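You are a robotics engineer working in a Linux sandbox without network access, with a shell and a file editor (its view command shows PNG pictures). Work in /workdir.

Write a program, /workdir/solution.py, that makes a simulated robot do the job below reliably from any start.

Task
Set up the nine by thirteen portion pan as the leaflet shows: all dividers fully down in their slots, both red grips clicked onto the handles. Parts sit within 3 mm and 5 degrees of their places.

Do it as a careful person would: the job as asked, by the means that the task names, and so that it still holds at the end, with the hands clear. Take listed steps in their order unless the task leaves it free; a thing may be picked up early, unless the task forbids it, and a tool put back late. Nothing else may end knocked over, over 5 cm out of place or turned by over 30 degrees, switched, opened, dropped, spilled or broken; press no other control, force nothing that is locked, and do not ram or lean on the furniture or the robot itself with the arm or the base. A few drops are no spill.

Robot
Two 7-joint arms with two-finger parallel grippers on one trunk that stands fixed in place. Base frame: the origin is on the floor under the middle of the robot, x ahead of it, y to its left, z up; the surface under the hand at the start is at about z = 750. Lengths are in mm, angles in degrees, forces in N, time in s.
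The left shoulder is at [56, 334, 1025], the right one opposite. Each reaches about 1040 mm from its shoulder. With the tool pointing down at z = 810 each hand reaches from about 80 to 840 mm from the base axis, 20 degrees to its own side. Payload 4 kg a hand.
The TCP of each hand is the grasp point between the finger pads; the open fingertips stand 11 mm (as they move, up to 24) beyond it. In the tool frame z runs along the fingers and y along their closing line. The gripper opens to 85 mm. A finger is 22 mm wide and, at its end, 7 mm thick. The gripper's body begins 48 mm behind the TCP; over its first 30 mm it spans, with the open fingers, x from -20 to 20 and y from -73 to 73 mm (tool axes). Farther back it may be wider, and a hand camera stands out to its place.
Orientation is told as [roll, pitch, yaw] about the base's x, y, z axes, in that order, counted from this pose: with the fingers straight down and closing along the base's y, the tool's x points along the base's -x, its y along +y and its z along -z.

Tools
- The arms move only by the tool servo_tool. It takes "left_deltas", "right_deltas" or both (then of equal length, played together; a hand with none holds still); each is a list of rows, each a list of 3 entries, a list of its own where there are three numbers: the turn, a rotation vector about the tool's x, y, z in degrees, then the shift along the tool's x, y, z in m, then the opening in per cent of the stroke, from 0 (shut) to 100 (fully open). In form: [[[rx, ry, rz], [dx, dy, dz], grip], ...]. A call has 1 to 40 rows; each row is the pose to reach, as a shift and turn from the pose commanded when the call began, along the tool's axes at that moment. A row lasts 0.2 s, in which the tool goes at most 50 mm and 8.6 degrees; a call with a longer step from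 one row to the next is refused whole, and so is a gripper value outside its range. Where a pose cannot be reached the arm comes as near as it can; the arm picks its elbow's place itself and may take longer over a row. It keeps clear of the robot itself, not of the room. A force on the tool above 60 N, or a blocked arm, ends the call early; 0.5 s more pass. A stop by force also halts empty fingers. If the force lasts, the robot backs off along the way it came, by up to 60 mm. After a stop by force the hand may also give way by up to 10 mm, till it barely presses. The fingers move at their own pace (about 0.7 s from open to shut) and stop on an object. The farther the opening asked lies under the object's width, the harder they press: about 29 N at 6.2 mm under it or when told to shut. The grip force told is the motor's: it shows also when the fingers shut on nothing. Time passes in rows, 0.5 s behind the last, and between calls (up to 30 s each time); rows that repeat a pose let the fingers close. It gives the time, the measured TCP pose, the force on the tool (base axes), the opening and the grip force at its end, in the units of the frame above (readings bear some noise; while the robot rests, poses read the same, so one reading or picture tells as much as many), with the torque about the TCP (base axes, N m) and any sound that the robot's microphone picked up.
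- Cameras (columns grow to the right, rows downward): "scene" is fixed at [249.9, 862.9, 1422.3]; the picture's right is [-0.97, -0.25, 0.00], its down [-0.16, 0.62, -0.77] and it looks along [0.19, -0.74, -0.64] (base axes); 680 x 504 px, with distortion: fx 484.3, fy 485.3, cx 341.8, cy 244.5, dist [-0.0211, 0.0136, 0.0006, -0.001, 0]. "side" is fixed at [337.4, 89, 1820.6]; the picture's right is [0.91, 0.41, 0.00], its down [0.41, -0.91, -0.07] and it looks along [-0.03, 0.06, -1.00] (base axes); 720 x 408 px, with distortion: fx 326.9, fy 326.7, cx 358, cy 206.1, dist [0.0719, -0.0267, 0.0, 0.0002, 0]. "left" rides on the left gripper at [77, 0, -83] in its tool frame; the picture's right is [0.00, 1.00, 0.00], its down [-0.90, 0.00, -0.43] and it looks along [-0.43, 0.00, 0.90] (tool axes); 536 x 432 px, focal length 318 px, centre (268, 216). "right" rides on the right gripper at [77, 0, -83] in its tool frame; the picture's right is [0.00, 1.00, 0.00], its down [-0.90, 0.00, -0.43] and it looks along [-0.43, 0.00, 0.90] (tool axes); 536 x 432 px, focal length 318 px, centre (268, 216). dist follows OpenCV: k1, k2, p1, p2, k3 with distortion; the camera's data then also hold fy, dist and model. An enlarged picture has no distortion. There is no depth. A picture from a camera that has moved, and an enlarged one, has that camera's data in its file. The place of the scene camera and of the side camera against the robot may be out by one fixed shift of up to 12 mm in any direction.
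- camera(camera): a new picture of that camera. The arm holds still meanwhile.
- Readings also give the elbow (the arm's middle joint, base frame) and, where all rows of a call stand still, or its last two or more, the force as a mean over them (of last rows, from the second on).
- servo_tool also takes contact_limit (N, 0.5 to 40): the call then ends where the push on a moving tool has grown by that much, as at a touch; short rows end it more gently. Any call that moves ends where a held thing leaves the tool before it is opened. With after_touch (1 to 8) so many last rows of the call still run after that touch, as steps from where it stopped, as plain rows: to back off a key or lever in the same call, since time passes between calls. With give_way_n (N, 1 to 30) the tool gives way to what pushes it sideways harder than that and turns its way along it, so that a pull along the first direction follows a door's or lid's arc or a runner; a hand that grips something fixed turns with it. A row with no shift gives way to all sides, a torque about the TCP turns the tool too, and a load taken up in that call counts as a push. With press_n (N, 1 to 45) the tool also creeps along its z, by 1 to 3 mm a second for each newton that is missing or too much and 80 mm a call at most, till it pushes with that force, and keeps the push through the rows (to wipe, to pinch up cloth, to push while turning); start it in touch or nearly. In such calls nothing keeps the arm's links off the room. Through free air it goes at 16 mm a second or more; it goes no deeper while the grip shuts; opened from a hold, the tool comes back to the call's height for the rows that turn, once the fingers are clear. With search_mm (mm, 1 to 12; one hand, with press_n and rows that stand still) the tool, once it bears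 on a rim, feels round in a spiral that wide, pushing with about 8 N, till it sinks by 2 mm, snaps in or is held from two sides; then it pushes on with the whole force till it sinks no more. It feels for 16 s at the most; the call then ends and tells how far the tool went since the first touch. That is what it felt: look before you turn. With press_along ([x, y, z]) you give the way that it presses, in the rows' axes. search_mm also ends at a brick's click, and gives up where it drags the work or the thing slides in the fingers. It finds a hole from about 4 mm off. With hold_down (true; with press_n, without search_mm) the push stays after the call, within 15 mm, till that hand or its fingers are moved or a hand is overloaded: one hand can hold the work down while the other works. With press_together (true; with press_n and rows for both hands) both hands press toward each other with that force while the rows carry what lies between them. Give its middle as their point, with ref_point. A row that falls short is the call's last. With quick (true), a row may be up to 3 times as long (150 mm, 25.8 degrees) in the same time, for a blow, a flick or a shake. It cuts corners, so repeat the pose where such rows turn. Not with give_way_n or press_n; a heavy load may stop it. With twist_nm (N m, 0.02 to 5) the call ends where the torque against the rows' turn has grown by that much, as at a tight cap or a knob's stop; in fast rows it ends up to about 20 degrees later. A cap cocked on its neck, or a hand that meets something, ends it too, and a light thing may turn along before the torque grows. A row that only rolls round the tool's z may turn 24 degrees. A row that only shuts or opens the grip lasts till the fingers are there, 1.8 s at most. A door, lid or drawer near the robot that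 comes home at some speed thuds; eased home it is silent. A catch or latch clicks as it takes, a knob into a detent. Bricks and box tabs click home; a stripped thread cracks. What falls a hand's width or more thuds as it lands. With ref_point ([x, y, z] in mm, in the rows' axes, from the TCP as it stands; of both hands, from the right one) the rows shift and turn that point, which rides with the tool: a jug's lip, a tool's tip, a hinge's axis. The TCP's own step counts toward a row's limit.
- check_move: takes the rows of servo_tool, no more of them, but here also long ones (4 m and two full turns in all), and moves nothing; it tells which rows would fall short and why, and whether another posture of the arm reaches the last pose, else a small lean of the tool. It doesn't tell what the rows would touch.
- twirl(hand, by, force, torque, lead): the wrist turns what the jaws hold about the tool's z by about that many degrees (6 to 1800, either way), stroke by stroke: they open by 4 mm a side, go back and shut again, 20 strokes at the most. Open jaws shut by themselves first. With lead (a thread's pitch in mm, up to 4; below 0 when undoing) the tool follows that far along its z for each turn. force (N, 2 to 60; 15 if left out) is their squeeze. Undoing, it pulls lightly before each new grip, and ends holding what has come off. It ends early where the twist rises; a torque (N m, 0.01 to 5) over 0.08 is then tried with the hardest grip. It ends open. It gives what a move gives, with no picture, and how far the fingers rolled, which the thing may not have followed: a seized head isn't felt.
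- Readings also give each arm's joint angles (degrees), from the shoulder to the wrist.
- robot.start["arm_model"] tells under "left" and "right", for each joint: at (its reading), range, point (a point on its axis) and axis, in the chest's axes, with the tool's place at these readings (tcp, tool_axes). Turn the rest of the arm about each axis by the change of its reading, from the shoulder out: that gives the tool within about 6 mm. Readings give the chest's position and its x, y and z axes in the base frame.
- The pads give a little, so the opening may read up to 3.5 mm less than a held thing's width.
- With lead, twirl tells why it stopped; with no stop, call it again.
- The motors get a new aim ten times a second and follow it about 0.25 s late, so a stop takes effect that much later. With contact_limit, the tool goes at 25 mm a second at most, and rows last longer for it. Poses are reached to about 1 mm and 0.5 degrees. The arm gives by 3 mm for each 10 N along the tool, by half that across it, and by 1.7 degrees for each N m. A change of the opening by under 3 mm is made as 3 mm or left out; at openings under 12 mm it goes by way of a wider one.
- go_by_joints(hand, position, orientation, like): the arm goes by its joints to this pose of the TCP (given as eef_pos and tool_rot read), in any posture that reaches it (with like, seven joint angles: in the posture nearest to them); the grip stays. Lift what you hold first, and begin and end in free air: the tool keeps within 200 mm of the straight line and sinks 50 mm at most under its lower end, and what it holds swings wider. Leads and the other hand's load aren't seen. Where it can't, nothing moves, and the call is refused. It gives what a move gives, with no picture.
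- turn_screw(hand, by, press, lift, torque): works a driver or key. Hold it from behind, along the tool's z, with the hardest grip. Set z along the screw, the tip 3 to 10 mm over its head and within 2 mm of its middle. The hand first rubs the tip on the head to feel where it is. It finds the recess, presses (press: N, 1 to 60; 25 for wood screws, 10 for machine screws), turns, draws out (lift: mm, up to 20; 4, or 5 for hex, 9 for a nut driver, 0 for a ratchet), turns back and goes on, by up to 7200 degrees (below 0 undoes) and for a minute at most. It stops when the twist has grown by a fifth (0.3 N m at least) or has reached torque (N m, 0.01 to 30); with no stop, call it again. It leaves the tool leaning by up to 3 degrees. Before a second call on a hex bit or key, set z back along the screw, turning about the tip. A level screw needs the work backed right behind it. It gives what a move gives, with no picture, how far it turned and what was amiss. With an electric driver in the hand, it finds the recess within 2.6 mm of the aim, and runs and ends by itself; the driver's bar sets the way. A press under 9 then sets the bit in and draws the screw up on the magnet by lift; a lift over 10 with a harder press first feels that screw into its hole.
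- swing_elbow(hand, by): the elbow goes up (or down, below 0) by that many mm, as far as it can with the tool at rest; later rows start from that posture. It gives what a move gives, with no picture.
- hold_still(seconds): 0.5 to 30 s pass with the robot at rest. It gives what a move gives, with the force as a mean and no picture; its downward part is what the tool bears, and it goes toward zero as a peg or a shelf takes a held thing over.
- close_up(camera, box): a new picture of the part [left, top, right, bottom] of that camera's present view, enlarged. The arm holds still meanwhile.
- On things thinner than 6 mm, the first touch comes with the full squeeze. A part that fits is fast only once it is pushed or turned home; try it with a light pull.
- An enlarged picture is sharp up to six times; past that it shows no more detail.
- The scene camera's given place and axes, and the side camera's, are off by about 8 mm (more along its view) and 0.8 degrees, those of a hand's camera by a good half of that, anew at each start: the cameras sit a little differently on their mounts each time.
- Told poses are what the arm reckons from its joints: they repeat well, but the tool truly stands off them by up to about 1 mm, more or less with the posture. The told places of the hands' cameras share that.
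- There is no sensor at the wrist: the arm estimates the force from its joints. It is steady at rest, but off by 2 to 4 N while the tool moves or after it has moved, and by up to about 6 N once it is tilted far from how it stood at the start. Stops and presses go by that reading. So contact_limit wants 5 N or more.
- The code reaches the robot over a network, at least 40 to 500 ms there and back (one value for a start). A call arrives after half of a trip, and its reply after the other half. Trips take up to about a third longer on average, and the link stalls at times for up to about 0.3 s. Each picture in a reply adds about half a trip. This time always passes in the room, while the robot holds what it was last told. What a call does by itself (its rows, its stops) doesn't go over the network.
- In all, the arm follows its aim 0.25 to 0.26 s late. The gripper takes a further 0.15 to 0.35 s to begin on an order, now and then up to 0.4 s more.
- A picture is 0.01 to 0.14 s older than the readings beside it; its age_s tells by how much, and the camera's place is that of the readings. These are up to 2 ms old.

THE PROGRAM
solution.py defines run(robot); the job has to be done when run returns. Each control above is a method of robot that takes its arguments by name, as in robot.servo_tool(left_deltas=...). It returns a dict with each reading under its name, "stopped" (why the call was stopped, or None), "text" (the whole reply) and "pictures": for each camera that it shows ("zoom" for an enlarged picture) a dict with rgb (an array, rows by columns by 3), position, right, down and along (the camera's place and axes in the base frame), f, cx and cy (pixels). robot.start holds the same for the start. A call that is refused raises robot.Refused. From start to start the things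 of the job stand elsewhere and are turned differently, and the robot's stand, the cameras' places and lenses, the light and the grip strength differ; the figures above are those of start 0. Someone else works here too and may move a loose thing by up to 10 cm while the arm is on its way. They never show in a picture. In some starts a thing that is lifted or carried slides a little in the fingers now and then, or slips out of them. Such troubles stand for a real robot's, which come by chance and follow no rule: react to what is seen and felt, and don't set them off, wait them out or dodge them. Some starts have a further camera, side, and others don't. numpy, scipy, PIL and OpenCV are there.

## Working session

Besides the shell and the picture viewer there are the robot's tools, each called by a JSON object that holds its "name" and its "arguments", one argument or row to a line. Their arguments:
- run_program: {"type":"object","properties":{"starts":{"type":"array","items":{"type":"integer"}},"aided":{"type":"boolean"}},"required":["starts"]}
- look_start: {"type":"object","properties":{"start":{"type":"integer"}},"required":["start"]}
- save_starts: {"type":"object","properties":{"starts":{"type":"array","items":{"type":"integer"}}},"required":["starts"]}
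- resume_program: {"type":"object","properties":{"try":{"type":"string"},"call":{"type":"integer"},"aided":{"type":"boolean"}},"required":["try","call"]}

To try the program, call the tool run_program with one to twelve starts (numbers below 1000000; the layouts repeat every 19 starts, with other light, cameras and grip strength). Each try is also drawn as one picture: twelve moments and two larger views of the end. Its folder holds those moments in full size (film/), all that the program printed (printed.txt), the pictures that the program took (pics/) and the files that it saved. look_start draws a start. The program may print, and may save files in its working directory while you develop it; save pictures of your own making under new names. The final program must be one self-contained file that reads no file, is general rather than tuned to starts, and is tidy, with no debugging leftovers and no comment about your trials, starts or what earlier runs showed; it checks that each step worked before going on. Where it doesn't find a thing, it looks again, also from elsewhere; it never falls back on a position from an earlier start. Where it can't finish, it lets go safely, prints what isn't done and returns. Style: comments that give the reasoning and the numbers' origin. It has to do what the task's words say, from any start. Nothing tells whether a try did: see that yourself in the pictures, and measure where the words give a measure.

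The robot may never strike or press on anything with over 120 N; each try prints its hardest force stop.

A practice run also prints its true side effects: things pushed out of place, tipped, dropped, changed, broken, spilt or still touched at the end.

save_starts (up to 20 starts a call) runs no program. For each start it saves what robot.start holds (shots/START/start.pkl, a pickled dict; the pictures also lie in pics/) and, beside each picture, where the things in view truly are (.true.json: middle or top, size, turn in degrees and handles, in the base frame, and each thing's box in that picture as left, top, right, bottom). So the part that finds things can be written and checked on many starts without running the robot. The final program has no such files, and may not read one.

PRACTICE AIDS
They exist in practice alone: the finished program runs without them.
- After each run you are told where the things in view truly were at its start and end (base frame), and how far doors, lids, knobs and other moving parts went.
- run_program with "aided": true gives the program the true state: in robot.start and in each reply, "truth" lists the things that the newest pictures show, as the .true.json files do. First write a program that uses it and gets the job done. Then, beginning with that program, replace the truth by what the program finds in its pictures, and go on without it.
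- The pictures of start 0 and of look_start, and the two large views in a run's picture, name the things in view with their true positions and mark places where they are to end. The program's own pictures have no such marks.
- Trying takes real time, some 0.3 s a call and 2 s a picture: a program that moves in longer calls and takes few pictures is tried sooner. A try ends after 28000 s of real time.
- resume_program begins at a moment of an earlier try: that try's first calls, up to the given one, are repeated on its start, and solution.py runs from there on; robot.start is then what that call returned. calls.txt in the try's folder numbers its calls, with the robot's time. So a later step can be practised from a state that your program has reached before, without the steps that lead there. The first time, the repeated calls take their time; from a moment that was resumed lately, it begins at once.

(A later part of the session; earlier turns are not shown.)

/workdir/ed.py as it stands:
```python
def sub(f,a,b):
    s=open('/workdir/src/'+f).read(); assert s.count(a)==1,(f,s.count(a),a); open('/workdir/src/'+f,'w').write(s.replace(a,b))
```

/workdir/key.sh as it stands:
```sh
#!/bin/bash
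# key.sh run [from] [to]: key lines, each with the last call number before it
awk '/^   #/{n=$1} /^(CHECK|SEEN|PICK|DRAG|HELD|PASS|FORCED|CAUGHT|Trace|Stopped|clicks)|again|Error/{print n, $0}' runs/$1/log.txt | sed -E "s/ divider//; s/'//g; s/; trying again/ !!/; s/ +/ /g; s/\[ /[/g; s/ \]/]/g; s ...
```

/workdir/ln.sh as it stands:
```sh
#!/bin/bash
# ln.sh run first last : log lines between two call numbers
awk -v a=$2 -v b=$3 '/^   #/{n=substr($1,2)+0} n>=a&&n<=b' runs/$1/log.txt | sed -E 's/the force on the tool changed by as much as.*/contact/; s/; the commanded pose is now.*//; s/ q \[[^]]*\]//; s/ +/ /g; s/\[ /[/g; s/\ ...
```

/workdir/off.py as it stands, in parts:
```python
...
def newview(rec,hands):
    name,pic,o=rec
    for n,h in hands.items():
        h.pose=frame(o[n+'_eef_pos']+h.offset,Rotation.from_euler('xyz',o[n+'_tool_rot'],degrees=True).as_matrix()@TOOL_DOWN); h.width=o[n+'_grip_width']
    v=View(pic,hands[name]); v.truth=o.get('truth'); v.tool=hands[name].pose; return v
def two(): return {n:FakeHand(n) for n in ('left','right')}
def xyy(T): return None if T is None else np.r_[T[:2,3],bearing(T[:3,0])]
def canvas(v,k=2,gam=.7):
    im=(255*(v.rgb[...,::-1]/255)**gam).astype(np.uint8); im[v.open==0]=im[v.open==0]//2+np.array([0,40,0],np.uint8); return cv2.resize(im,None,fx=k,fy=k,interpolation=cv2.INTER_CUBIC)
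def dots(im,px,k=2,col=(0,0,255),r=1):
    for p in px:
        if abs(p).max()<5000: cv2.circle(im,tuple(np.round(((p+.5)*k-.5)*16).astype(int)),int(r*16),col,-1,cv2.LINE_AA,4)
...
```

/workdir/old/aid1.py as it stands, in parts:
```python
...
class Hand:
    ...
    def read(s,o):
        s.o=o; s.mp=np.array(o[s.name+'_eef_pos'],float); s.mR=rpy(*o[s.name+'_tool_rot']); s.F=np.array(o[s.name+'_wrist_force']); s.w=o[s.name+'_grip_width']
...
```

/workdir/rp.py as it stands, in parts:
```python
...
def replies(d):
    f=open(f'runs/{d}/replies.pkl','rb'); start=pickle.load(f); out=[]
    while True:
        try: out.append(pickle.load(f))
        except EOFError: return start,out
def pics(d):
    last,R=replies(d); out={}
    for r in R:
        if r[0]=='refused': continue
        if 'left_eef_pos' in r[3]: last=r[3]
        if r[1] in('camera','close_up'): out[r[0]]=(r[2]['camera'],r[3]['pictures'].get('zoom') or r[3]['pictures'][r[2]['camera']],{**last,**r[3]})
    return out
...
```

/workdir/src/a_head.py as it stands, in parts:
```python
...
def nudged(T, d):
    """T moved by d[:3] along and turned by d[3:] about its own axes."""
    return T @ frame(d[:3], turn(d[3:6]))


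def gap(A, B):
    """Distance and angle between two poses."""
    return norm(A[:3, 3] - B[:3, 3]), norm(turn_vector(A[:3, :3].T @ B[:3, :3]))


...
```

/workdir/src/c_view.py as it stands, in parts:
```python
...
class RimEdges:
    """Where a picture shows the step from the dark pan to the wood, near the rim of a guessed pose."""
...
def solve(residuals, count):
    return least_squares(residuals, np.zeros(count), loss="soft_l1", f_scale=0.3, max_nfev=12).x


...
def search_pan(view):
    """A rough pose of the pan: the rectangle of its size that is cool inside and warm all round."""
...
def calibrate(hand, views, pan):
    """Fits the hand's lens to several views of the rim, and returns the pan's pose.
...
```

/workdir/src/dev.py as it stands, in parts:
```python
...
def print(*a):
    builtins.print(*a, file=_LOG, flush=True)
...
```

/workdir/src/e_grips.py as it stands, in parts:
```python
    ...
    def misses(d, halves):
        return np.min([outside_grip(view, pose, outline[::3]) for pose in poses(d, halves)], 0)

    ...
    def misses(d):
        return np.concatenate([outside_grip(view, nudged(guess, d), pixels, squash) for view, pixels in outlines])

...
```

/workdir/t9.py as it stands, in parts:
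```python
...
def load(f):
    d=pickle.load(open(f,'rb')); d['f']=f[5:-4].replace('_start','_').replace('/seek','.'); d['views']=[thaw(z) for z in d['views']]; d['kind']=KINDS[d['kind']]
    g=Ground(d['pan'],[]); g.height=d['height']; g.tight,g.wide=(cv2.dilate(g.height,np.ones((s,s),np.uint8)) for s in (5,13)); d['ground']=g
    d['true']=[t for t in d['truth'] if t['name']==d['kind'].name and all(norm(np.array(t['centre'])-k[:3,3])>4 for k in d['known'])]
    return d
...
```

{"name": "run_program", "arguments": {
  "starts": [146,147,148,149,150,151],
  "aided": true
}}

```text
start 146: the program ran to its end; ended at 3462 s after 1282 calls; force stops 0; side effects: none; picture: runs/028_start146/film.png
truly, at the start (base frame, mm): portion pan middle [645.0, 143.0, 789.0], turned -90.0 degrees; long divider middle [595.0, 476.0, 793.0], turned 0.0 degrees; long divider middle [595.0, 436.0, 793.0], turned 0.0 degrees; long divider middle [595.0, 396.0, 793.0], turned 0.0 degrees; short divider middle [537.0, -107.0, 793.0], turned 0.0 degrees; short divider middle [537.0, -137.0, 793.0], turned 0.0 degrees; short divider middle [537.0, -167.0, 793.0], turned 0.0 degrees; short divider middle [537.0, -197.0, 793.0], turned 0.0 degrees; short divider middle [537.0, -227.0, 793.0], turned 0.0 degrees; short divider middle [537.0, -257.0, 793.0], turned 0.0 degrees; silicone grip middle [472.0, 221.0, 771.0], turned 141.0 degrees; silicone grip middle [435.0, 101.0, 771.0], turned 1.0 degrees; beech pastry board middle [595.0, 121.0, 756.0], turned -90.0 degrees; long divider holder middle [595.0, 436.0, 773.0], turned -90.0 degrees; short divider holder middle [537.0, -182.0, 773.0], turned -90.0 degrees
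truly, at the end (base frame, mm): portion pan middle [647.0, 144.0, 789.0], turned -91.0 degrees; long divider middle [590.0, 145.0, 789.0], turned -91.0 degrees; long divider middle [647.0, 144.0, 789.0], turned -91.0 degrees; long divider middle [704.0, 144.0, 789.0], turned -91.0 degrees; short divider middle [648.0, 263.0, 789.0], turned -1.0 degrees; short divider middle [648.0, 215.0, 789.0], turned -1.0 degrees; short divider middle [647.0, 168.0, 789.0], turned -1.0 degrees; short divider middle [647.0, 121.0, 789.0], turned -1.0 degrees; short divider middle [646.0, 74.0, 789.0], turned -1.0 degrees; short divider middle [646.0, 26.0, 789.0], turned -1.0 degrees; silicone grip middle [648.0, 344.0, 812.0], turned 90.0 degrees; silicone grip middle [645.0, -56.0, 812.0], turned 90.0 degrees; long divider holder middle [594.0, 437.0, 773.0], turned -91.0 degrees; plastic measure middle [660.0, -584.0, 753.0], turned 178.0 degrees
a long divider slipped out of the left hand; trying again
the long divider can't be got into the open; trying again
the long divider can't be got into the open; trying again
the long divider can't be got into the open; trying again
a long divider slipped out of the left hand; trying again
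a short divider slipped out of the left hand; trying again
a short divider slipped out of the right hand; trying again
a short divider slipped out of the right hand; trying again
a grip slipped out of the left hand; trying again
All nine dividers are down in their slots and both grips have clicked on.

start 147: the program ran to its end; ended at 1450 s after 627 calls; force stops 0; side effects: none; picture: runs/028_start147/film.png
truly, at the start (base frame, mm): portion pan middle [595.0, 194.0, 789.0], turned -90.0 degrees; long divider middle [543.0, 527.0, 793.0], turned 0.0 degrees; long divider middle [543.0, 487.0, 793.0], turned 0.0 degrees; long divider middle [543.0, 447.0, 793.0], turned 0.0 degrees; short divider middle [490.0, -57.0, 793.0], turned 0.0 degrees; short divider middle [490.0, -87.0, 793.0], turned 0.0 degrees; short divider middle [490.0, -117.0, 793.0], turned 0.0 degrees; short divider middle [490.0, -147.0, 793.0], turned 0.0 degrees; short divider middle [490.0, -177.0, 793.0], turned 0.0 degrees; short divider middle [491.0, -207.0, 793.0], turned 0.0 degrees; silicone grip middle [410.0, 256.0, 771.0], turned 0.0 degrees; silicone grip middle [394.0, 8.0, 771.0], turned 121.0 degrees; short divider holder middle [490.0, -132.0, 773.0], turned -90.0 degrees; beech pastry board middle [546.0, 172.0, 756.0], turned -90.0 degrees; long divider holder middle [543.0, 487.0, 773.0], turned -90.0 degrees
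truly, at the end (base frame, mm): portion pan middle [597.0, 194.0, 789.0], turned -90.0 degrees; long divider middle [540.0, 194.0, 789.0], turned -90.0 degrees; long divider middle [597.0, 194.0, 789.0], turned -90.0 degrees; long divider middle [654.0, 195.0, 789.0], turned -90.0 degrees; short divider middle [596.0, 312.0, 789.0], turned 0.0 degrees; short divider middle [596.0, 265.0, 789.0], turned 0.0 degrees; short divider middle [597.0, 218.0, 789.0], turned 0.0 degrees; short divider middle [597.0, 171.0, 789.0], turned 0.0 degrees; short divider middle [597.0, 124.0, 789.0], turned 0.0 degrees; short divider middle [598.0, 76.0, 789.0], turned 0.0 degrees; silicone grip middle [596.0, 394.0, 812.0], turned 90.0 degrees; silicone grip middle [598.0, -6.0, 812.0], turned 90.0 degrees; long divider holder middle [543.0, 488.0, 773.0], turned -90.0 degrees; plastic measure middle [610.0, -584.0, 753.0], turned 178.0 degrees
a long divider slipped out of the left hand; trying again
a short divider slipped out of the left hand; trying again
a short divider slipped out of the left hand; trying again
a short divider slipped out of the right hand; trying again
a grip slipped out of the right hand; trying again
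the grip is not home in its place; trying again
All nine dividers are down in their slots and both grips have clicked on.

start 148: the program ran to its end; ended at 37 s after 15 calls; force stops 0; side effects: none; picture: runs/028_start148/film.png
truly, at the start (base frame, mm): portion pan middle [454.0, 71.0, 789.0], turned -91.0 degrees; long divider middle [407.0, 405.0, 793.0], turned -1.0 degrees; long divider middle [407.0, 365.0, 793.0], turned -1.0 degrees; long divider middle [406.0, 325.0, 793.0], turned -1.0 degrees; short divider middle [343.0, -178.0, 793.0], turned -1.0 degrees; short divider middle [343.0, -208.0, 793.0], turned -1.0 degrees; short divider middle [343.0, -238.0, 793.0], turned -1.0 degrees; short divider middle [342.0, -268.0, 793.0], turned -1.0 degrees; short divider middle [342.0, -298.0, 793.0], turned -1.0 degrees; short divider middle [342.0, -328.0, 793.0], turned -1.0 degrees; silicone grip middle [277.0, 96.0, 771.0], turned -109.0 degrees; silicone grip middle [247.0, -60.0, 771.0], turned 60.0 degrees; short divider holder middle [342.0, -253.0, 773.0], turned -91.0 degrees; long divider holder middle [407.0, 365.0, 773.0], turned -91.0 degrees; beech pastry board middle [403.0, 50.0, 756.0], turned -91.0 degrees; pan leaflet middle [749.0, 83.0, 883.0], turned -83.0 degrees
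truly, at the end (base frame, mm): portion pan middle [454.0, 71.0, 789.0], turned -91.0 degrees; long divider middle [407.0, 405.0, 793.0], turned -1.0 degrees; long divider middle [407.0, 365.0, 793.0], turned -1.0 degrees; long divider middle [406.0, 325.0, 793.0], turned -1.0 degrees; short divider middle [343.0, -178.0, 793.0], turned -1.0 degrees; short divider middle [343.0, -208.0, 793.0], turned -1.0 degrees; short divider middle [343.0, -238.0, 793.0], turned -1.0 degrees; short divider middle [342.0, -268.0, 793.0], turned -1.0 degrees; short divider middle [342.0, -298.0, 793.0], turned -1.0 degrees; short divider middle [342.0, -328.0, 793.0], turned -1.0 degrees; silicone grip middle [277.0, 96.0, 771.0], turned -109.0 degrees; silicone grip middle [247.0, -60.0, 771.0], turned 60.0 degrees; plastic measure middle [460.0, -634.0, 753.0], turned 178.0 degrees; plastic measure middle [640.0, -610.0, 752.0], turned 10.0 degrees; long divider holder middle [407.0, 365.0, 773.0], turned -91.0 degrees; plastic measure middle [620.0, -742.0, 753.0], turned -5.0 degrees
Stopped, as the left camera's views of the pan do not agree. Not in place: 3 x long divider, 6 x short divider, 2 x grip.

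start 149: the program ran to its end; ended at 1203 s after 613 calls; force stops 0; side effects: none; picture: runs/028_start149/film.png
truly, at the start (base frame, mm): portion pan middle [645.0, -20.0, 789.0], turned -89.0 degrees; long divider middle [592.0, 313.0, 793.0], turned 1.0 degrees; long divider middle [592.0, 273.0, 793.0], turned 1.0 degrees; long divider middle [593.0, 233.0, 793.0], turned 1.0 degrees; short divider middle [540.0, -271.0, 793.0], turned 1.0 degrees; short divider middle [540.0, -301.0, 793.0], turned 1.0 degrees; short divider middle [541.0, -331.0, 793.0], turned 1.0 degrees; short divider middle [541.0, -361.0, 793.0], turned 1.0 degrees; short divider middle [541.0, -391.0, 793.0], turned 1.0 degrees; short divider middle [542.0, -421.0, 793.0], turned 1.0 degrees; silicone grip middle [455.0, 75.0, 771.0], turned -123.0 degrees; silicone grip middle [437.0, -85.0, 771.0], turned 152.0 degrees; short divider holder middle [541.0, -346.0, 773.0], turned -89.0 degrees; long divider holder middle [592.0, 273.0, 773.0], turned -89.0 degrees; beech pastry board middle [596.0, -42.0, 756.0], turned -89.0 degrees
truly, at the end (base frame, mm): portion pan middle [646.0, -20.0, 789.0], turned -89.0 degrees; long divider middle [589.0, -21.0, 789.0], turned -89.0 degrees; long divider middle [646.0, -20.0, 789.0], turned -89.0 degrees; long divider middle [704.0, -19.0, 789.0], turned -89.0 degrees; short divider middle [645.0, 98.0, 789.0], turned 1.0 degrees; short divider middle [646.0, 51.0, 789.0], turned 1.0 degrees; short divider middle [646.0, 4.0, 789.0], turned 1.0 degrees; short divider middle [647.0, -44.0, 789.0], turned 1.0 degrees; short divider middle [647.0, -91.0, 789.0], turned 1.0 degrees; short divider middle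 [647.0, -138.0, 789.0], turned 1.0 degrees; silicone grip middle [644.0, 180.0, 812.0], turned -89.0 degrees; silicone grip middle [648.0, -220.0, 812.0], turned 91.0 degrees; short divider holder middle [541.0, -351.0, 773.0], turned -91.0 degrees; plastic measure middle [660.0, -684.0, 753.0], turned 178.0 degrees
a long divider slipped out of the left hand; trying again
a short divider slipped out of the right hand; trying again
a short divider slipped out of the right hand; trying again
the fingers missed the short divider; trying again
a grip slipped out of the left hand; trying again
All nine dividers are down in their slots and both grips have clicked on.

start 150: the program ran to its end; ended at 1601 s after 703 calls; force stops 0; side effects: none; picture: runs/028_start150/film.png
truly, at the start (base frame, mm): portion pan middle [595.0, 93.0, 789.0], turned -90.0 degrees; long divider middle [545.0, 426.0, 793.0], turned 0.0 degrees; long divider middle [545.0, 386.0, 793.0], turned 0.0 degrees; long divider middle [545.0, 346.0, 793.0], turned 0.0 degrees; short divider middle [487.0, -157.0, 793.0], turned 0.0 degrees; short divider middle [487.0, -187.0, 793.0], turned 0.0 degrees; short divider middle [487.0, -217.0, 793.0], turned 0.0 degrees; short divider middle [487.0, -247.0, 793.0], turned 0.0 degrees; short divider middle [487.0, -277.0, 793.0], turned 0.0 degrees; short divider middle [487.0, -307.0, 793.0], turned 0.0 degrees; silicone grip middle [409.0, 116.0, 771.0], turned -91.0 degrees; silicone grip middle [407.0, -64.0, 771.0], turned -37.0 degrees; short divider holder middle [487.0, -232.0, 773.0], turned -90.0 degrees; beech pastry board middle [545.0, 71.0, 756.0], turned -90.0 degrees; long divider holder middle [545.0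, 386.0, 773.0], turned -90.0 degrees
truly, at the end (base frame, mm): portion pan middle [596.0, 93.0, 789.0], turned -90.0 degrees; long divider middle [539.0, 93.0, 789.0], turned -90.0 degrees; long divider middle [596.0, 93.0, 789.0], turned -90.0 degrees; long divider middle [653.0, 93.0, 789.0], turned -90.0 degrees; short divider middle [596.0, 211.0, 789.0], turned 0.0 degrees; short divider middle [596.0, 164.0, 789.0], turned 0.0 degrees; short divider middle [596.0, 117.0, 789.0], turned 0.0 degrees; short divider middle [596.0, 70.0, 789.0], turned 0.0 degrees; short divider middle [596.0, 23.0, 789.0], turned 0.0 degrees; short divider middle [596.0, -25.0, 789.0], turned 0.0 degrees; silicone grip middle [596.0, -107.0, 812.0], turned -90.0 degrees; silicone grip middle [596.0, 293.0, 812.0], turned -90.0 degrees; plastic measure middle [610.0, -634.0, 753.0], turned 178.0 degrees; long divider holder middle [545.0, 386.0, 773.0], turned -90.0 degrees
a long divider slipped out of the left hand; trying again
a short divider slipped out of the left hand; trying again
a short divider slipped out of the right hand; trying again
a grip slipped out of the left hand; trying again
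All nine dividers are down in their slots and both grips have clicked on.

start 151: the program ran to its end; ended at 733 s after 284 calls; force stops 0; side effects: pan grip2 on the floor; pan body is still touched; picture: runs/028_start151/film.png
truly, at the start (base frame, mm): portion pan middle [507.0, 190.0, 789.0], turned -90.0 degrees; long divider middle [457.0, 523.0, 793.0], turned 0.0 degrees; long divider middle [457.0, 483.0, 793.0], turned 0.0 degrees; long divider middle [457.0, 443.0, 793.0], turned 0.0 degrees; short divider middle [399.0, -60.0, 793.0], turned 0.0 degrees; short divider middle [399.0, -90.0, 793.0], turned 0.0 degrees; short divider middle [399.0, -120.0, 793.0], turned 0.0 degrees; short divider middle [399.0, -150.0, 793.0], turned 0.0 degrees; short divider middle [399.0, -180.0, 793.0], turned 0.0 degrees; short divider middle [399.0, -210.0, 793.0], turned 0.0 degrees; silicone grip middle [306.0, 273.0, 771.0], turned 127.0 degrees; silicone grip middle [314.0, 134.0, 771.0], turned -29.0 degrees; long divider holder middle [457.0, 483.0, 773.0], turned -90.0 degrees; short divider holder middle [399.0, -135.0, 773.0], turned -90.0 degrees; beech pastry board middle [457.0, 168.0, 756.0], turned -90.0 degrees; pan leaflet middle [771.0, 131.0, 883.0], turned -92.0 degrees
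truly, at the end (base frame, mm): portion pan middle [144.0, 66.0, 779.0], turned 176.0 degrees; long divider middle [516.0, 167.0, 763.0], turned 15.0 degrees; long divider middle [143.0, 67.0, 779.0], turned 176.0 degrees; long divider middle [140.0, 9.0, 779.0], turned 176.0 degrees; short divider middle [341.0, -207.0, 797.0], turned -11.0 degrees; short divider middle [336.0, -237.0, 795.0], turned -11.0 degrees; short divider middle [330.0, -266.0, 792.0], turned -11.0 degrees; short divider middle [324.0, -295.0, 789.0], turned -11.0 degrees; short divider middle [319.0, -325.0, 786.0], turned -11.0 degrees; short divider middle [314.0, -354.0, 784.0], turned -11.0 degrees; silicone grip middle [306.0, 273.0, 771.0], turned 127.0 degrees; silicone grip middle [-126.0, 293.0, 9.0], turned 119.0 degrees; long divider holder middle [457.0, 483.0, 773.0], turned -90.0 degrees; plastic measure middle [510.0, -534.0, 753.0], turned 178.0 degrees; plastic measure middle [670.0, -642.0, 753.0], turned -5.0 degrees; plastic measure middle [690.0, -511.0, 752.0], turned 10.0 degrees
a long divider slipped out of the left hand; trying again
the right hand did not get to [449.  65. 887.]; trying again
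the pan was not found; trying again
the pan was not found; trying again
the pan was not found; trying again
the pan was not found; trying again
the pan was not found; trying again
the pan was not found; trying again
the pan was not found; trying again
the pan was not found; trying again
the pan was not found; trying again
Stopped, as the pan was not found. Not in place: 1 x long divider, 6 x short divider, 2 x grip.
```

```bash
cd /workdir && ./key.sh 028_start151 | head -14; n=$(grep -n "did not get" runs/028_start151/log.txt | head -1 | cut -d: -f1); sed -n "$((n-26)),$((n+8))p" runs/028_start151/log.txt | grep -v "camera\|close_up" | cut -c1-230
```

```text
#120 FORCED DROP row 2 of 17
#121 a long slipped out of the left hand !!
#143 SEEN long [-58.6 246.8 16.3] x [-0.9 0.3 0.1] z [-0.3 -0.9 0.] 0.8 err [0 0 -1] tilt 88
#145 PICK long right [448.6 437.3 778.3] {roll 0 along 125 lean 0 depth 25 skew 30}
#152 the right hand did not get to [449. 65. 887.] !!
#166 the pan was not found !!
#186 the pan was not found !!
#198 the pan was not found !!
#210 the pan was not found !!
#222 the pan was not found !!
#234 the pan was not found !!
#246 the pan was not found !!
#258 the pan was not found !!
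#271 the pan was not found !!
   #132 275s l se [ 421.9  599.6 1060.4] [  0   0 180] F [ 0 -1  0] w 85.3 q [-25  20  18  80  -6  81  43]  
   #133 278s l se [ 429.   393.6 1066. ] [   0   16 -120] F [2 1 1] w 85.3 q [ 10   3   9 102  14  68 -65]  
   #135 281s l se [ 480.5  534.7 1052.9] [  15  -11 -150] F [ 2 -1  0] w 85.3 q [-32  30   7  68 -17  95   6]  
   #137 284s l se [ 535.6  390.9 1054.1] [-10 -13 180] F [ 1 -1  0] w 85.3 q [ 0 33  2 61 10 98  3]  
   #139 289s l se [ 430.6  351.9 1056.1] [ -5 -14  90] F [3 0 0] w 85.3 q [ -5   7 -15 100  18  72  75]  
   #141 298s l se [ 384.7  462.7 1054.9] [ -3 -11 -42] F [ 2 -1  0] w 85.3 q [ -16    6   18  100  -13   76 -101]  
   #142 300s l se [ 374.4  488.  1055.5] [-10 -13   0] F [ 2 -1 -1] w 85.3 q [ -19    3   24  104  -18   72 -130]  
SEEN long divider [-58.6 246.8  16.3] x [-0.9  0.3  0.1] z [-0.3 -0.9  0. ] 0.8 err [ 0  0 -1] tilt 88
   #144 322s r se [ 443.7  161.1 1034.3] [   0   26 -180] F [0 3 2] w 85.3 q [ 50  37 -25  64  40  75 -79]  
pan moved [-0.1  0.1] 0.16
PICK long divider right [448.6 437.3 778.3] {'roll': 0, 'along': 125, 'lean': 0, 'depth': 25, 'skew': 30}
   #146 330s r se [313.1 416.6 824.4] [ 58   4 -20] F [-2  3  1] w 28.3 q [ 54  62 -29  89 159  29 -53]  
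last look [-0.  -1.3  0. ] 0.71 [0.7]
   #148 331s r se [316.2 425.  820.4] [ 58   4 -20] F [-3  3  2] w 28.3 q [ 54  63 -29  87 159  28 -52]  
   #149 334s r se [327.7 460.7 796.1] [ 58   4 -20] F [-2  2  0] w 28.3 q [ 57  68 -27  77 157  24 -50] {'contact_limit': 7} 
   #150 335s r se [329.6 464.8 808.9] [ 60   4 -20] F [-4  5 10] w 2.3 q [ 56  68 -28  77 158  25 -50]  
   #151 341s r se [352.2 460.9 889.6] [ 58   5 -20] F [-2  2 -5] w 7.5 q [ 57  58 -22  76 149  13 -48] {'contact_limit': 20} 
   #152 351s r se [482.  190.6 905.6] [  5  14 173] F [6 0 4] w 34.1 q [ 45  61 -44  44  52  87 -82]  ['heard: thud, thud, thud', 'stops so far: 1', 'stopped in row 37 (right hand): the arm was blocked; the commanded pose is now t
the right hand did not get to [449.  65. 887.]; trying again
   #153 358s l se [ 421.2  600.3 1060.1] [  0   0 180] F [ 0 -1  0] w 85.3 q [-36  20   1  80  -1  80  38]  ['stops so far: 1']
   #154 364s r se [ 437.2 -448.7 1043.8] [ -2  -1 179] F [2 2 3] w 2.1 q [-65  30 -73  89  27  83 -11]  ['stops so far: 1']
   #155 368s l se [ 442.5  220.1 1035.3] [  0  26 180] F [1 0 0] w 85.3 q [ -5  -1 -27 116  13  42 -31]  ['stops so far: 1']
   #157 372s l se [ 421.   600.3 1058.3] [   0    0 -180] F [ 1 -2  0] w 85.3 q [-36  20   1  80  -1  80  38]  ['stops so far: 1']
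   #158 378s l se [ 506.7   81.2 1192.2] [   0   26 -180] F [ 2 -2  0] w 85.3 q [ 20  14 -26  71  23  78 -45]  ['stops so far: 1']
   #160 381s l se [ 426.4  250.5 1192.1] [  0  26 180] F [ 3 -2  1] w 85.3 q [  2  -9 -13  93   5  71 -16]  ['stops so far: 1']
```

```bash
cd /workdir && python rp.py 3 450 028_start151:134,136,138,140,147,156; ./ln.sh 028_start151 151 152 400; python - <<'EOF'
import pickle,numpy as np
np.set_printoptions(precision=1,suppress=True,linewidth=200)
f=open('runs/028_start151/replies.pkl','rb'); pickle.load(f)
while True:
    r=pickle.load(f)
    if r[0] in (150,151): 
        print(r[0],[ (np.round(x[0]).tolist(),np.round(np.array(x[1])*1000).tolist()) for x in r[2]['right_deltas']]); print([ (k,r[3][k]) for k in r[3] if k.startswith('right') and ('torque' in k or 'force' in k)])
    if r[0]==152: print(len(r[2]['right_deltas']), r[3]['text'][:900]); break
EOF
```

```text
 #151 341s r [352.2 460.9 889.6] [58 5 -20] F [-2 2 -5] w 7.5 cl20 
 #152 351s r [482. 190.6 905.6] [5 14 173] F [6 0 4] w 34.1 ['heard: thud, thud, thud', 'stops so far: 1', 'stopped in row 37 (right hand): the arm was blocked
the right hand did not get to [449. 65. 887.]; trying again
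150 [([0.0, 0.0, 0.0], [0.0, 0.0, 0.0])]
[('right_wrist_force', [-3.7, 4.7, 10.1]), ('right_mean force', [-2.97, 4.0, 5.35]), ('right_torque', [-0.13, -0.29, -0.46]), ('right_gripper_force', 19.6)]
151 [([0.0, 0.0, 0.0], [0.0, 3.0, -2.0]), ([0.0, 0.0, 0.0], [-11.0, 6.0, 2.0]), ([0.0, 0.0, 0.0], [-23.0, 9.0, 5.0]), ([0.0, 0.0, 0.0], [-22.0, 21.0, -3.0]), ([0.0, 0.0, 0.0], [-21.0, 34.0, -11.0]), ([0.0, 0.0, 0.0], [-20.0, 47.0, -19.0]), ([0.0, 0.0, 0.0], [-18.0, 59.0, -27.0]), ([0.0, 0.0, 0.0], [-17.0, 72.0, -34.0]), ([0.0, 0.0, 0.0], [-16.0, 85.0, -42.0]), ([0.0, 0.0, 0.0], [-16.0, 85.0, -42.0])]
[('right_wrist_force', [-2.1, 2.2, -4.6]), ('right_torque', [-0.2, 0.63, -0.42]), ('right_gripper_force', 24.8)]
40 time_s: 351.4
left_eef_pos: [374.7, 487.7, 1055.7]
left_tool_rot: [-10.2, -12.8, -0.4]
left_wrist_force: [1.9, -1.0, -0.9]
left_torque: [0.01, 0.28, 0.06]
left_grip_width: 85.3
left_gripper_force: 0.0
left_joint angles: [-19.0, 3.2, 23.5, 104.1, -18.4, 71.5, -130.4]
left_elbow: [81.8, 344.1, 1444.9]
right_eef_pos: [482.0, 190.6, 905.6]
right_tool_rot: [4.6, 14.5, 172.9]
right_wrist_force: [6.0, 0.0, 4.1]
right_torque: [-0.69, 0.54, 0.95]
right_grip_width: 34.1
right_gripper_force: 24.3
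right_joint angles: [44.8, 61.2, -43.5, 44.3, 52.4, 86.8, -82.5]
right_elbow: [325.1, -77.2, 1230.9]
right joints allow a turn about the tool's z of: [100.0, -260.0]
chest position: [0.1, -0.4, 1024.8]
chest axes: [[1.0, -0.0001, -0.0002], [0.0001, 1.0, 0.0002], [0.0002, -0.0002, 1.0]]
heard: thud, thud, thud
stops so far: 1
stopped in row 37 (right hand): the arm was blocked; the commanded pose is now the
```

View /workdir/v/a.png

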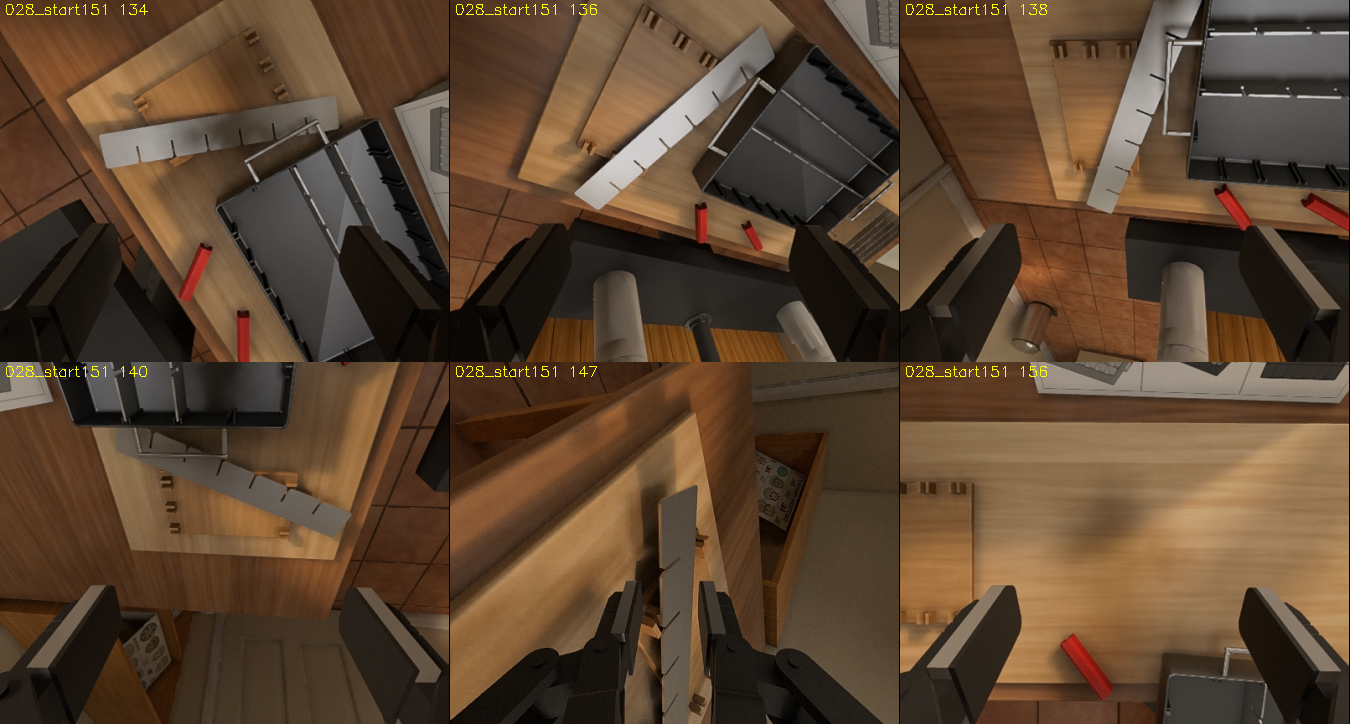

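```bash
cd /workdir && sed -n '/^class RimEdges/,$p' src/c_view.py; sed -n '/^def fit_held/,$p' src/d_plates.py; python rp.py 3 450 028_start148:$(awk '/^   #/ && $2=="camera"{printf "%s,",substr($1,2)}' runs/028_start148/log.txt | sed 's/,$//'); grep -v "^   #" runs/028_start148/log.txt | cut -c1-200
```

```text
class RimEdges:
    """Where a picture shows the step from the dark pan to the wood, near the rim of a guessed pose."""

    def __init__(self, view, pan, reach):
        eye = put(inv(pan), view.eye)
        tangents = np.cross(UP, RIM_OUTWARD)
        # The rim is round, so its outline lies beside its middle line, square to the line of sight.
        aside = unit(np.cross(tangents, eye - RIM_POINTS))
        points = RIM_POINTS + 1.3 * aside
        pixels, normals = view.normals(put(pan, points), tangents @ pan[:3, :3].T)
        normals *= np.sign(((view.pixels(put(pan, points + aside)) - pixels) * normals).sum(1))[:, None]
        offsets = np.arange(-reach - 3, reach + 3.01, 0.5)
        along = np.stack([-normals[:, 1], normals[:, 0]], 1)[:, None, None] * np.arange(-2, 3)[:, None]
        places = pixels[:, None, None] + offsets[:, None, None] * normals[:, None, None] + along
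        rise = ndimage.gaussian_filter1d(sample(view.warmth, places).mean(2), 1.5, axis=1, order=1) * 2
        place, height = peaks(rise[:, 6:-6], offsets[6:-6])
        # A wall that is seen from outside mirrors the wood and has no such step.
        expected = view.shows(pixels) & (((eye - RIM_POINTS) * RIM_OUTWARD).sum(1) < 25)
        found = expected & (height > 3)
        self.view, self.expected = view, np.abs(RIM_OUTWARD[expected, :2]).sum(0)  # on the long and the short walls
        self.points, self.outward = points[found], RIM_OUTWARD[found]
        self.pixels, self.normals = (pixels + place[:, None] * normals)[found], normals[found]

    def misses(self, pan, lens=None):
        return ((self.view.pixels(put(pan, self.points), lens) - self.pixels) * self.normals).sum(1)


def slid(pose, d):
    """The pose moved by d = (x, y, yaw) in its own level."""
    return pose @ level([d[0], d[1], 0], d[2])


def solve(residuals, count):
    return least_squares(residuals, np.zeros(count), loss="soft_l1", f_scale=0.3, max_nfev=12).x


def fit_pan(view, guess, reach=8):
    """The pan's pose in this picture, or None if its rim is not near the guess."""
    pan = guess
    for width in (reach, 3, 2):
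        edges = RimEdges(view, pan, width)
        if len(edges.points) < 20:
            return None
        # A side that is not in view leaves the guess as it is.
        pan = slid(pan, solve(lambda d: np.r_[edges.misses(slid(pan, d)), 0.15 * d], 3))
    # A pan that has slid along two of its walls still fits those, so each pair has to agree on its own.
    edges = RimEdges(view, pan, 2)
    good = np.abs(edges.outward[np.abs(edges.misses(pan)) < 0.7, :2]).sum(0)
    return pan if (good > np.maximum(10, 0.4 * edges.expected)).all() else None


def search_pan(view):
    """A rough pose of the pan: the rectangle of its size that is cool inside and warm all round."""
    scale, origin, shape = 3.0, np.array([100.0, -600.0]), (290, 420)
    hue = view.warmth / (view.rgb[..., 0] + view.rgb[..., 2] + 20)
    warm, valid = view.from_above(np.clip(hue, 0.05, 0.25) / 0.2, origin, shape, scale, BOARD_Z + RIM_TOP)
    best, pad = (0.0, None), 80
    padded, seen = np.pad(warm, pad), np.pad(valid, pad)
    for yaw in range(-60, 61, 2):
        sides = []
        for outward in (X, -X, Y, -Y):
            middle = RIM_POINTS[RIM_OUTWARD @ outward > 0][::2]
            steps = np.zeros(shape, np.float32)
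            for point in middle:
                (a, b), (c, d) = (np.rint((turn(UP * yaw) @ (point + outward * k))[:2] / scale).astype(int) + pad
                                  for k in (7, -5))
                outer, inner = np.s_[a:a + shape[0], b:b + shape[1]], np.s_[c:c + shape[0], d:d + shape[1]]
                steps += (padded[outer] - padded[inner]) * (seen[outer] & seen[inner])
            sides.append(steps / len(middle))
        score = np.sort(sides, 0)[1:3].mean(0) + np.mean(sides, 0)  # one side may be hidden
        if score.max() > best[0]:
            cell = np.unravel_index(score.argmax(), shape)
            best = (score.max(), level([*(origin + scale * np.array(cell)), BOARD_Z], yaw))
    return best[1] if best[0] > 0.6 else None


def calibrate(hand, views, pan):
    """Fits the hand's lens to several views of the rim, and returns the pan's pose.

    The priors: the mount is off by some 5 mm and 0.5 degrees, and each single
    reading of the arm by some 0.3 mm and 0.06 degrees.
    """
    mount = 0.3 / np.array([3, 3, 8, 0.5, 0.5, 0.5, 0.3])
    reading = 0.3 / np.array([0.3, 0.3, 0.3, 0.06, 0.06, 0.06])
    own = np.zeros((len(views), 6))
    for reach in (16, 10, 5, 3, 3):
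        edges = [RimEdges(view, pan, reach) for view in views]

        def residuals(d):
            lens, each = hand.lens + d[3:10], own + d[10:].reshape(-1, 6)
            misses = [e.misses(slid(pan, d), lens + np.r_[extra, 0]) for e, extra in zip(edges, each)]
            return np.concatenate(misses + [mount * lens, (reading * each).ravel()])

        d = solve(residuals, 10 + own.size)
        pan, hand.lens, own = slid(pan, d), hand.lens + d[3:10], own + d[10:].reshape(-1, 6)
    if any(fit_pan(view, pan, 3) is None for view in views):
        raise Trouble(f"the {hand.name} camera's views of the pan do not agree")
    return pan
def fit_held(kind, tool, guess, views):
    """A divider in the fingers, which it may have slid or pivoted between: its pose and the match."""
    pads = tool @ frame(UP * 15)
    steps = grid([0], [0], span(-10, 10, 1), [0], span(-20, 20, 0.5), [0])
    poses = variants(pads, steps) @ inv(pads) @ guess
    scores = match(kind, poses, views, kind.lengthwise) - 0.002 * norm(steps)
    fits = []
    for k in leaders(steps, scores, [1, 1, 2, 1, 2, 1], 4):
        slides = variants(poses[k], grid(span(-20, 20, 1), *[[0]] * 5))
        fits.append(refine(kind, slides[match(kind, slides, views).argmax()], views, FREE_SPREAD, 7, 80))
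    return max(fits, key=lambda fit: fit[1])
Stopped, as the left camera's views of the pan do not agree. Not in place: 3 x long divider, 6 x short divider, 2 x grip.
cpu 2
```

View /workdir/v/a.png

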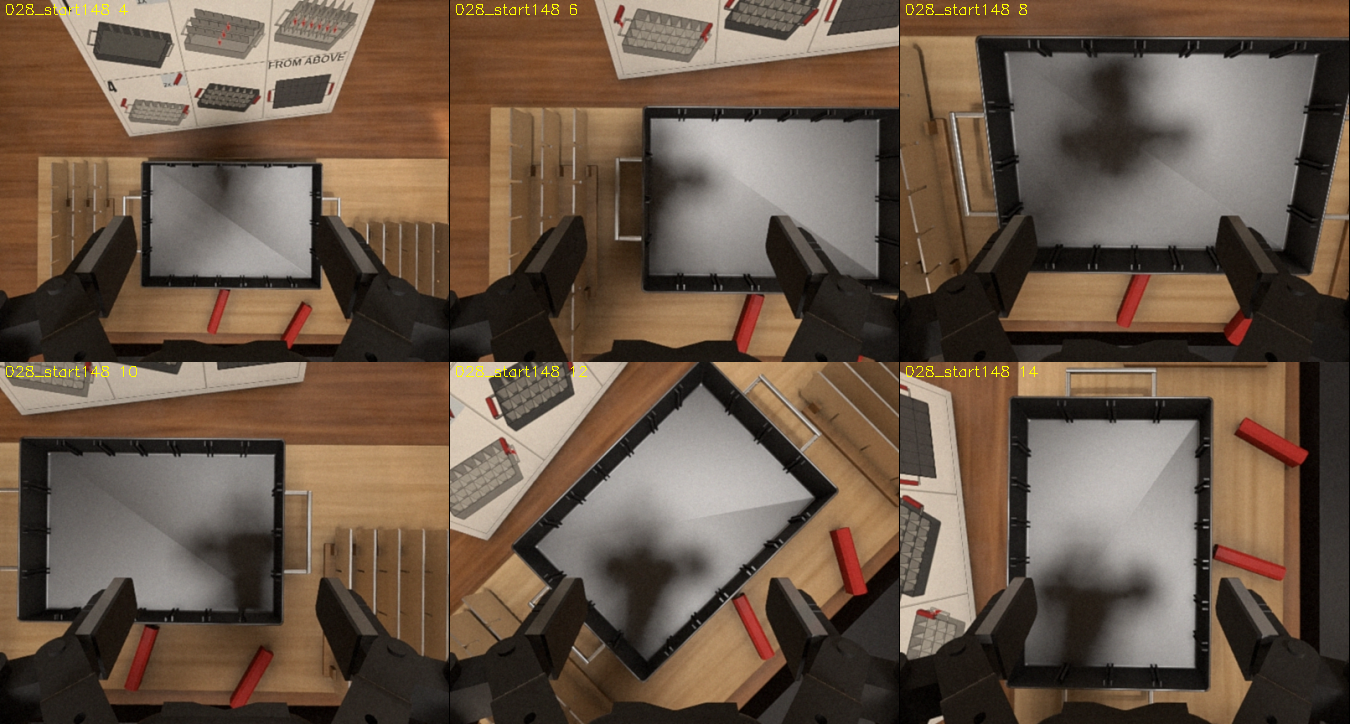

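```bash
cd /workdir && cat > t47.py <<'EOF'
from t17 import *
P=pics('028_start148'); hands=two(); pan=search_pan(newview(P[4],hands)); views=[newview(P[n],hands) for n in (6,8,10,12,14)]
_f=fit_pan; 
import off
def fp(v,g,r=8): return g
off.fit_pan=fp
pan=calibrate(hands['left'],views,pan); print(xyy(pan),hands['left'].lens)
ims=[]
for v in views:
    e=RimEdges(v,pan,2); m=e.misses(pan); good=np.abs(e.outward[np.abs(m)<.7,:2]).sum(0)
    print(e.expected,np.abs(e.outward[:,:2]).sum(0),good,_f(v,pan,3) is not None)
v=views[0]; e=RimEdges(v,pan,2); m=e.misses(pan); print(m[np.abs(e.outward[:,1])>.5].round(1)); print(e.outward[np.abs(e.outward[:,1])>.5][:,1])
im=canvas(v,2); dots(im,e.pixels,2); cv2.imwrite('v/a.png',im[200:760,250:])
EOF
python t47.py
```

```text
[458.37  66.73  -0.7 ] [ 6.55  5.31 -8.36  0.23 -0.75  0.2  -0.01]
[82. 34.] [76. 31.] [74. 23.] True
[84. 55.] [82. 53.] [59. 27.] True
[89. 68.] [86. 68.] [84. 68.] True
[99. 59.] [ 0. 45.] [0. 0.] False
[86. 67.] [ 4. 67.] [ 3. 34.] False
[-0.2 -0.3 -0.5 -0.6 -0.7 -1.  -0.5 -1.2 -1.4 -1.1 -1.2 -1.3  0.4 -0.4 -0.2 -0.  -0.1 -0.6 -0.8 -0.6 -0.6 -0.4 -1.  -0.  -0.  -0.2 -0.4 -0.2 -0.5 -0.5 -0. ]
[1. 1. 1. 1. 1. 1. 1. 1. 1. 1. 1. 1. 1. 1. 1. 1. 1. 1. 1. 1. 1. 1. 1. 1. 1. 1. 1. 1. 1. 1. 1.]
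```

```bash
cd /workdir && cat > t48.py <<'EOF'
from t17 import *
P=pics('028_start148'); hands=two(); pan=search_pan(newview(P[4],hands)); views=[newview(P[n],hands) for n in (6,8,10,12,14)]
print(xyy(pan))
for v in views:
    print(xyy(search_pan(v)),end=' ')
    for reach in (16,30):
        e=RimEdges(v,pan,reach); m=e.misses(pan)
        print(reach,[(int((e.outward@o>.5).sum()),np.round(np.median(m[e.outward@o>.5]),1) if (e.outward@o>.5).any() else None) for o in (X,-X,Y,-Y)],end=' ')
    print()
L=[]
for d in sorted(glob.glob('runs/0[12]*_*')):
    try: t=open(d+'/log.txt').read()
    except: continue
    for m in re.finditer(r'(left|right) lens \[(.*?)\]',t): L.append(np.array(m[2].split(),float))
L=np.unique(np.array(L).round(1),axis=0); print(len(L),L.std(0),np.abs(L).max(0))
EOF
python t48.py
```

```text
[463.  66.   0.]
[463.  63.   0.] 16 [(48, 2.7), (27, 2.7), (31, -2.0), (0, None)] 30 [(48, 2.7), (27, 2.7), (31, -2.0), (0, None)] 
[463.  66.   0.] 16 [(48, 8.3), (34, 3.9), (29, 2.8), (18, 12.7)] 30 [(48, 8.3), (34, 3.9), (29, 2.8), (18, 12.7)] 
[460.  63.   0.] 16 [(50, 4.6), (38, 1.2), (34, 5.7), (34, 4.7)] 30 [(50, 4.6), (38, 1.2), (34, 5.7), (34, -11.7)] 
[457.  66.   0.] 16 [(47, 9.3), (50, -3.4), (24, 6.0), (31, 2.3)] 30 [(47, 9.3), (50, -3.4), (25, 5.8), (25, 2.3)] 
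[451.  60.  -2.] 16 [(3, -0.9), (49, -10.7), (33, 7.5), (33, 2.9)] 30 [(36, 18.1), (50, -10.7), (33, 7.5), (32, 2.9)] 
212 [2.56 2.91 5.52 0.28 0.29 0.27 0.13] [ 7.6  8.7 17.5  0.8  0.7  0.7  0.6]
```

```bash
cd /workdir && cat > /tmp/e.py <<'EOF'
from ed import sub
sub('c_view.py','''def solve(residuals, count):
    return least_squares(residuals, np.zeros(count), loss="soft_l1", f_scale=0.3, max_nfev=12).x
''','''def solve(residuals, count, scatter=0.3):
    """Least squares that gives little weight to misses beyond the scatter (pixels)."""
    return least_squares(residuals, np.zeros(count), loss="soft_l1", f_scale=scatter, max_nfev=12).x
''')
sub('c_view.py','''    for reach in (16, 10, 5, 3, 3):
''','''    # A mount that is 10 mm off puts the rim up to 25 pixels off in the turned views.
    for reach in (28, 16, 10, 5, 3, 3):
''')
sub('c_view.py','''        d = solve(residuals, 10 + own.size)
''','''        d = solve(residuals, 10 + own.size, reach / 10)
''')
EOF
python /tmp/e.py; cat > t49.py <<'EOF'
from t17 import *
import multiprocessing as mp
cv2.setNumThreads(1)
def job(d):
    try:
        f=open(f'runs/{d}/replies.pkl','rb'); pickle.load(f); recs=[]
        while len(recs)<6:
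            r=pickle.load(f)
            if r[0]!='refused' and r[1]=='camera': recs.append((r[2]['camera'],r[3]['pictures'][r[2]['camera']],r[3]))
    except Exception as e: return []
    out=[]; rng=np.random.default_rng(int(d[-3:])); base=None
    for trial in range(3):
        hands=two(); views=[newview(r,hands) for r in recs]
        if trial and base is None: break
        if trial:
            e=rng.normal(size=6)*[2.7,2.7,5.5,.29,.29,.29]*2
            for v in views: v.told=nudged(nudged(v.told,base[1]),e)
        pan=search_pan(views[0])
        if pan is None: out.append((d,trial,'nopan')); continue
        try: pan=calibrate(hands['left'],views[1:],pan)
        except Trouble: out.append((d,trial,'fail',e.round(1) if trial else '')); continue
        if not trial: base=(pan,hands['left'].lens); out.append((d,0,'ok',xyy(pan),hands['left'].lens))
        else: out.append((d,trial,'ok' if gap(pan,base[0])[0]<2.5 else 'off',gap(pan,base[0])[0],e.round(1)))
    return out
if __name__=='__main__':
    ds={d[-3:]:d[5:] for d in sorted(glob.glob('runs/02*_start*'))}
    with mp.Pool(2) as pool: out=sum(pool.map(job,list(ds.values()),1),[])
    print(len(out),sum(o[2]=='ok' for o in out))
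    for o in out:
        if o[2]!='ok' or o[0].endswith('148'): print(o)
    diffs=[]
    for o in out:
        if o[1]==0 and o[2]=='ok':
            m=re.search(r'left lens \[(.*)\] \[(.*)\] (.*)',open(f'runs/{o[0]}/log.txt').read())
            if m: diffs.append(o[3][:2]-np.array(m[2].split(),float))
    print(np.abs(diffs).max(0))
EOF
time OMP_NUM_THREADS=1 OPENBLAS_NUM_THREADS=1 python t49.py
```

```text
multiprocessing.pool.RemoteTraceback: 
"""
Traceback (most recent call last):
  File "/workdir/t49.py", line 13, in job
    hands=two(); views=[newview(r,hands) for r in recs]
                        ~~~~~~~^^^^^^^^^
  File "/workdir/off.py", line 13, in newview
    h.pose=frame(o[n+'_eef_pos']+h.offset,Rotation.from_euler('xyz',o[n+'_tool_rot'],degrees=True).as_matrix()@TOOL_DOWN); h.width=o[n+'_grip_width']
                 ~^^^^^^^^^^^^^^
KeyError: 'left_eef_pos'
"""

The above exception was the direct cause of the following exception:

Traceback (most recent call last):
  File "/workdir/t49.py", line 27, in <module>
    with mp.Pool(2) as pool: out=sum(pool.map(job,list(ds.values()),1),[])
                                     ~~~~~~~~^^^^^^^^^^^^^^^^^^^^^^^^^
KeyError: 'left_eef_pos'

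real	0m1.133s
user	0m0.618s
sys	0m0.323s
```

```bash
cd /workdir && python - <<'EOF'
s=open('t49.py').read()
s=s.replace("""            if r[0]!='refused' and r[1]=='camera': recs.append((r[2]['camera'],r[3]['pictures'][r[2]['camera']],r[3]))""","""            if r[0]=='refused': continue
            if 'left_eef_pos' in r[3]: last=r[3]
            if r[1]=='camera': recs.append((r[2]['camera'],r[3]['pictures'][r[2]['camera']],last))""")
open('t49.py','w').write(s)
EOF
time OMP_NUM_THREADS=1 OPENBLAS_NUM_THREADS=1 python t49.py 2>&1 | tail -30
```

```text
156 155
('020_start205', 1, 'fail', array([-1.9, 10.1, 20.7,  0.3,  0.2, -0. ]))
('028_start148', 0, 'ok', array([454.34,  72.36,  -0.67]), array([ 0.89,  9.13, -8.12,  0.18, -0.73,  0.18, -0.05]))
('028_start148', 1, 'ok', 0.02332352158565525, array([ 1. , -4.4, 25.7,  0.3,  0.1, -0.7]))
('028_start148', 2, 'ok', 0.017615197014880162, array([ -9.9, -14.9, -11.5,  -0.2,  -0.6,   1.3]))
[0.09 0.45]
real	2m8.285s
user	4m11.614s
sys	0m1.513s
```

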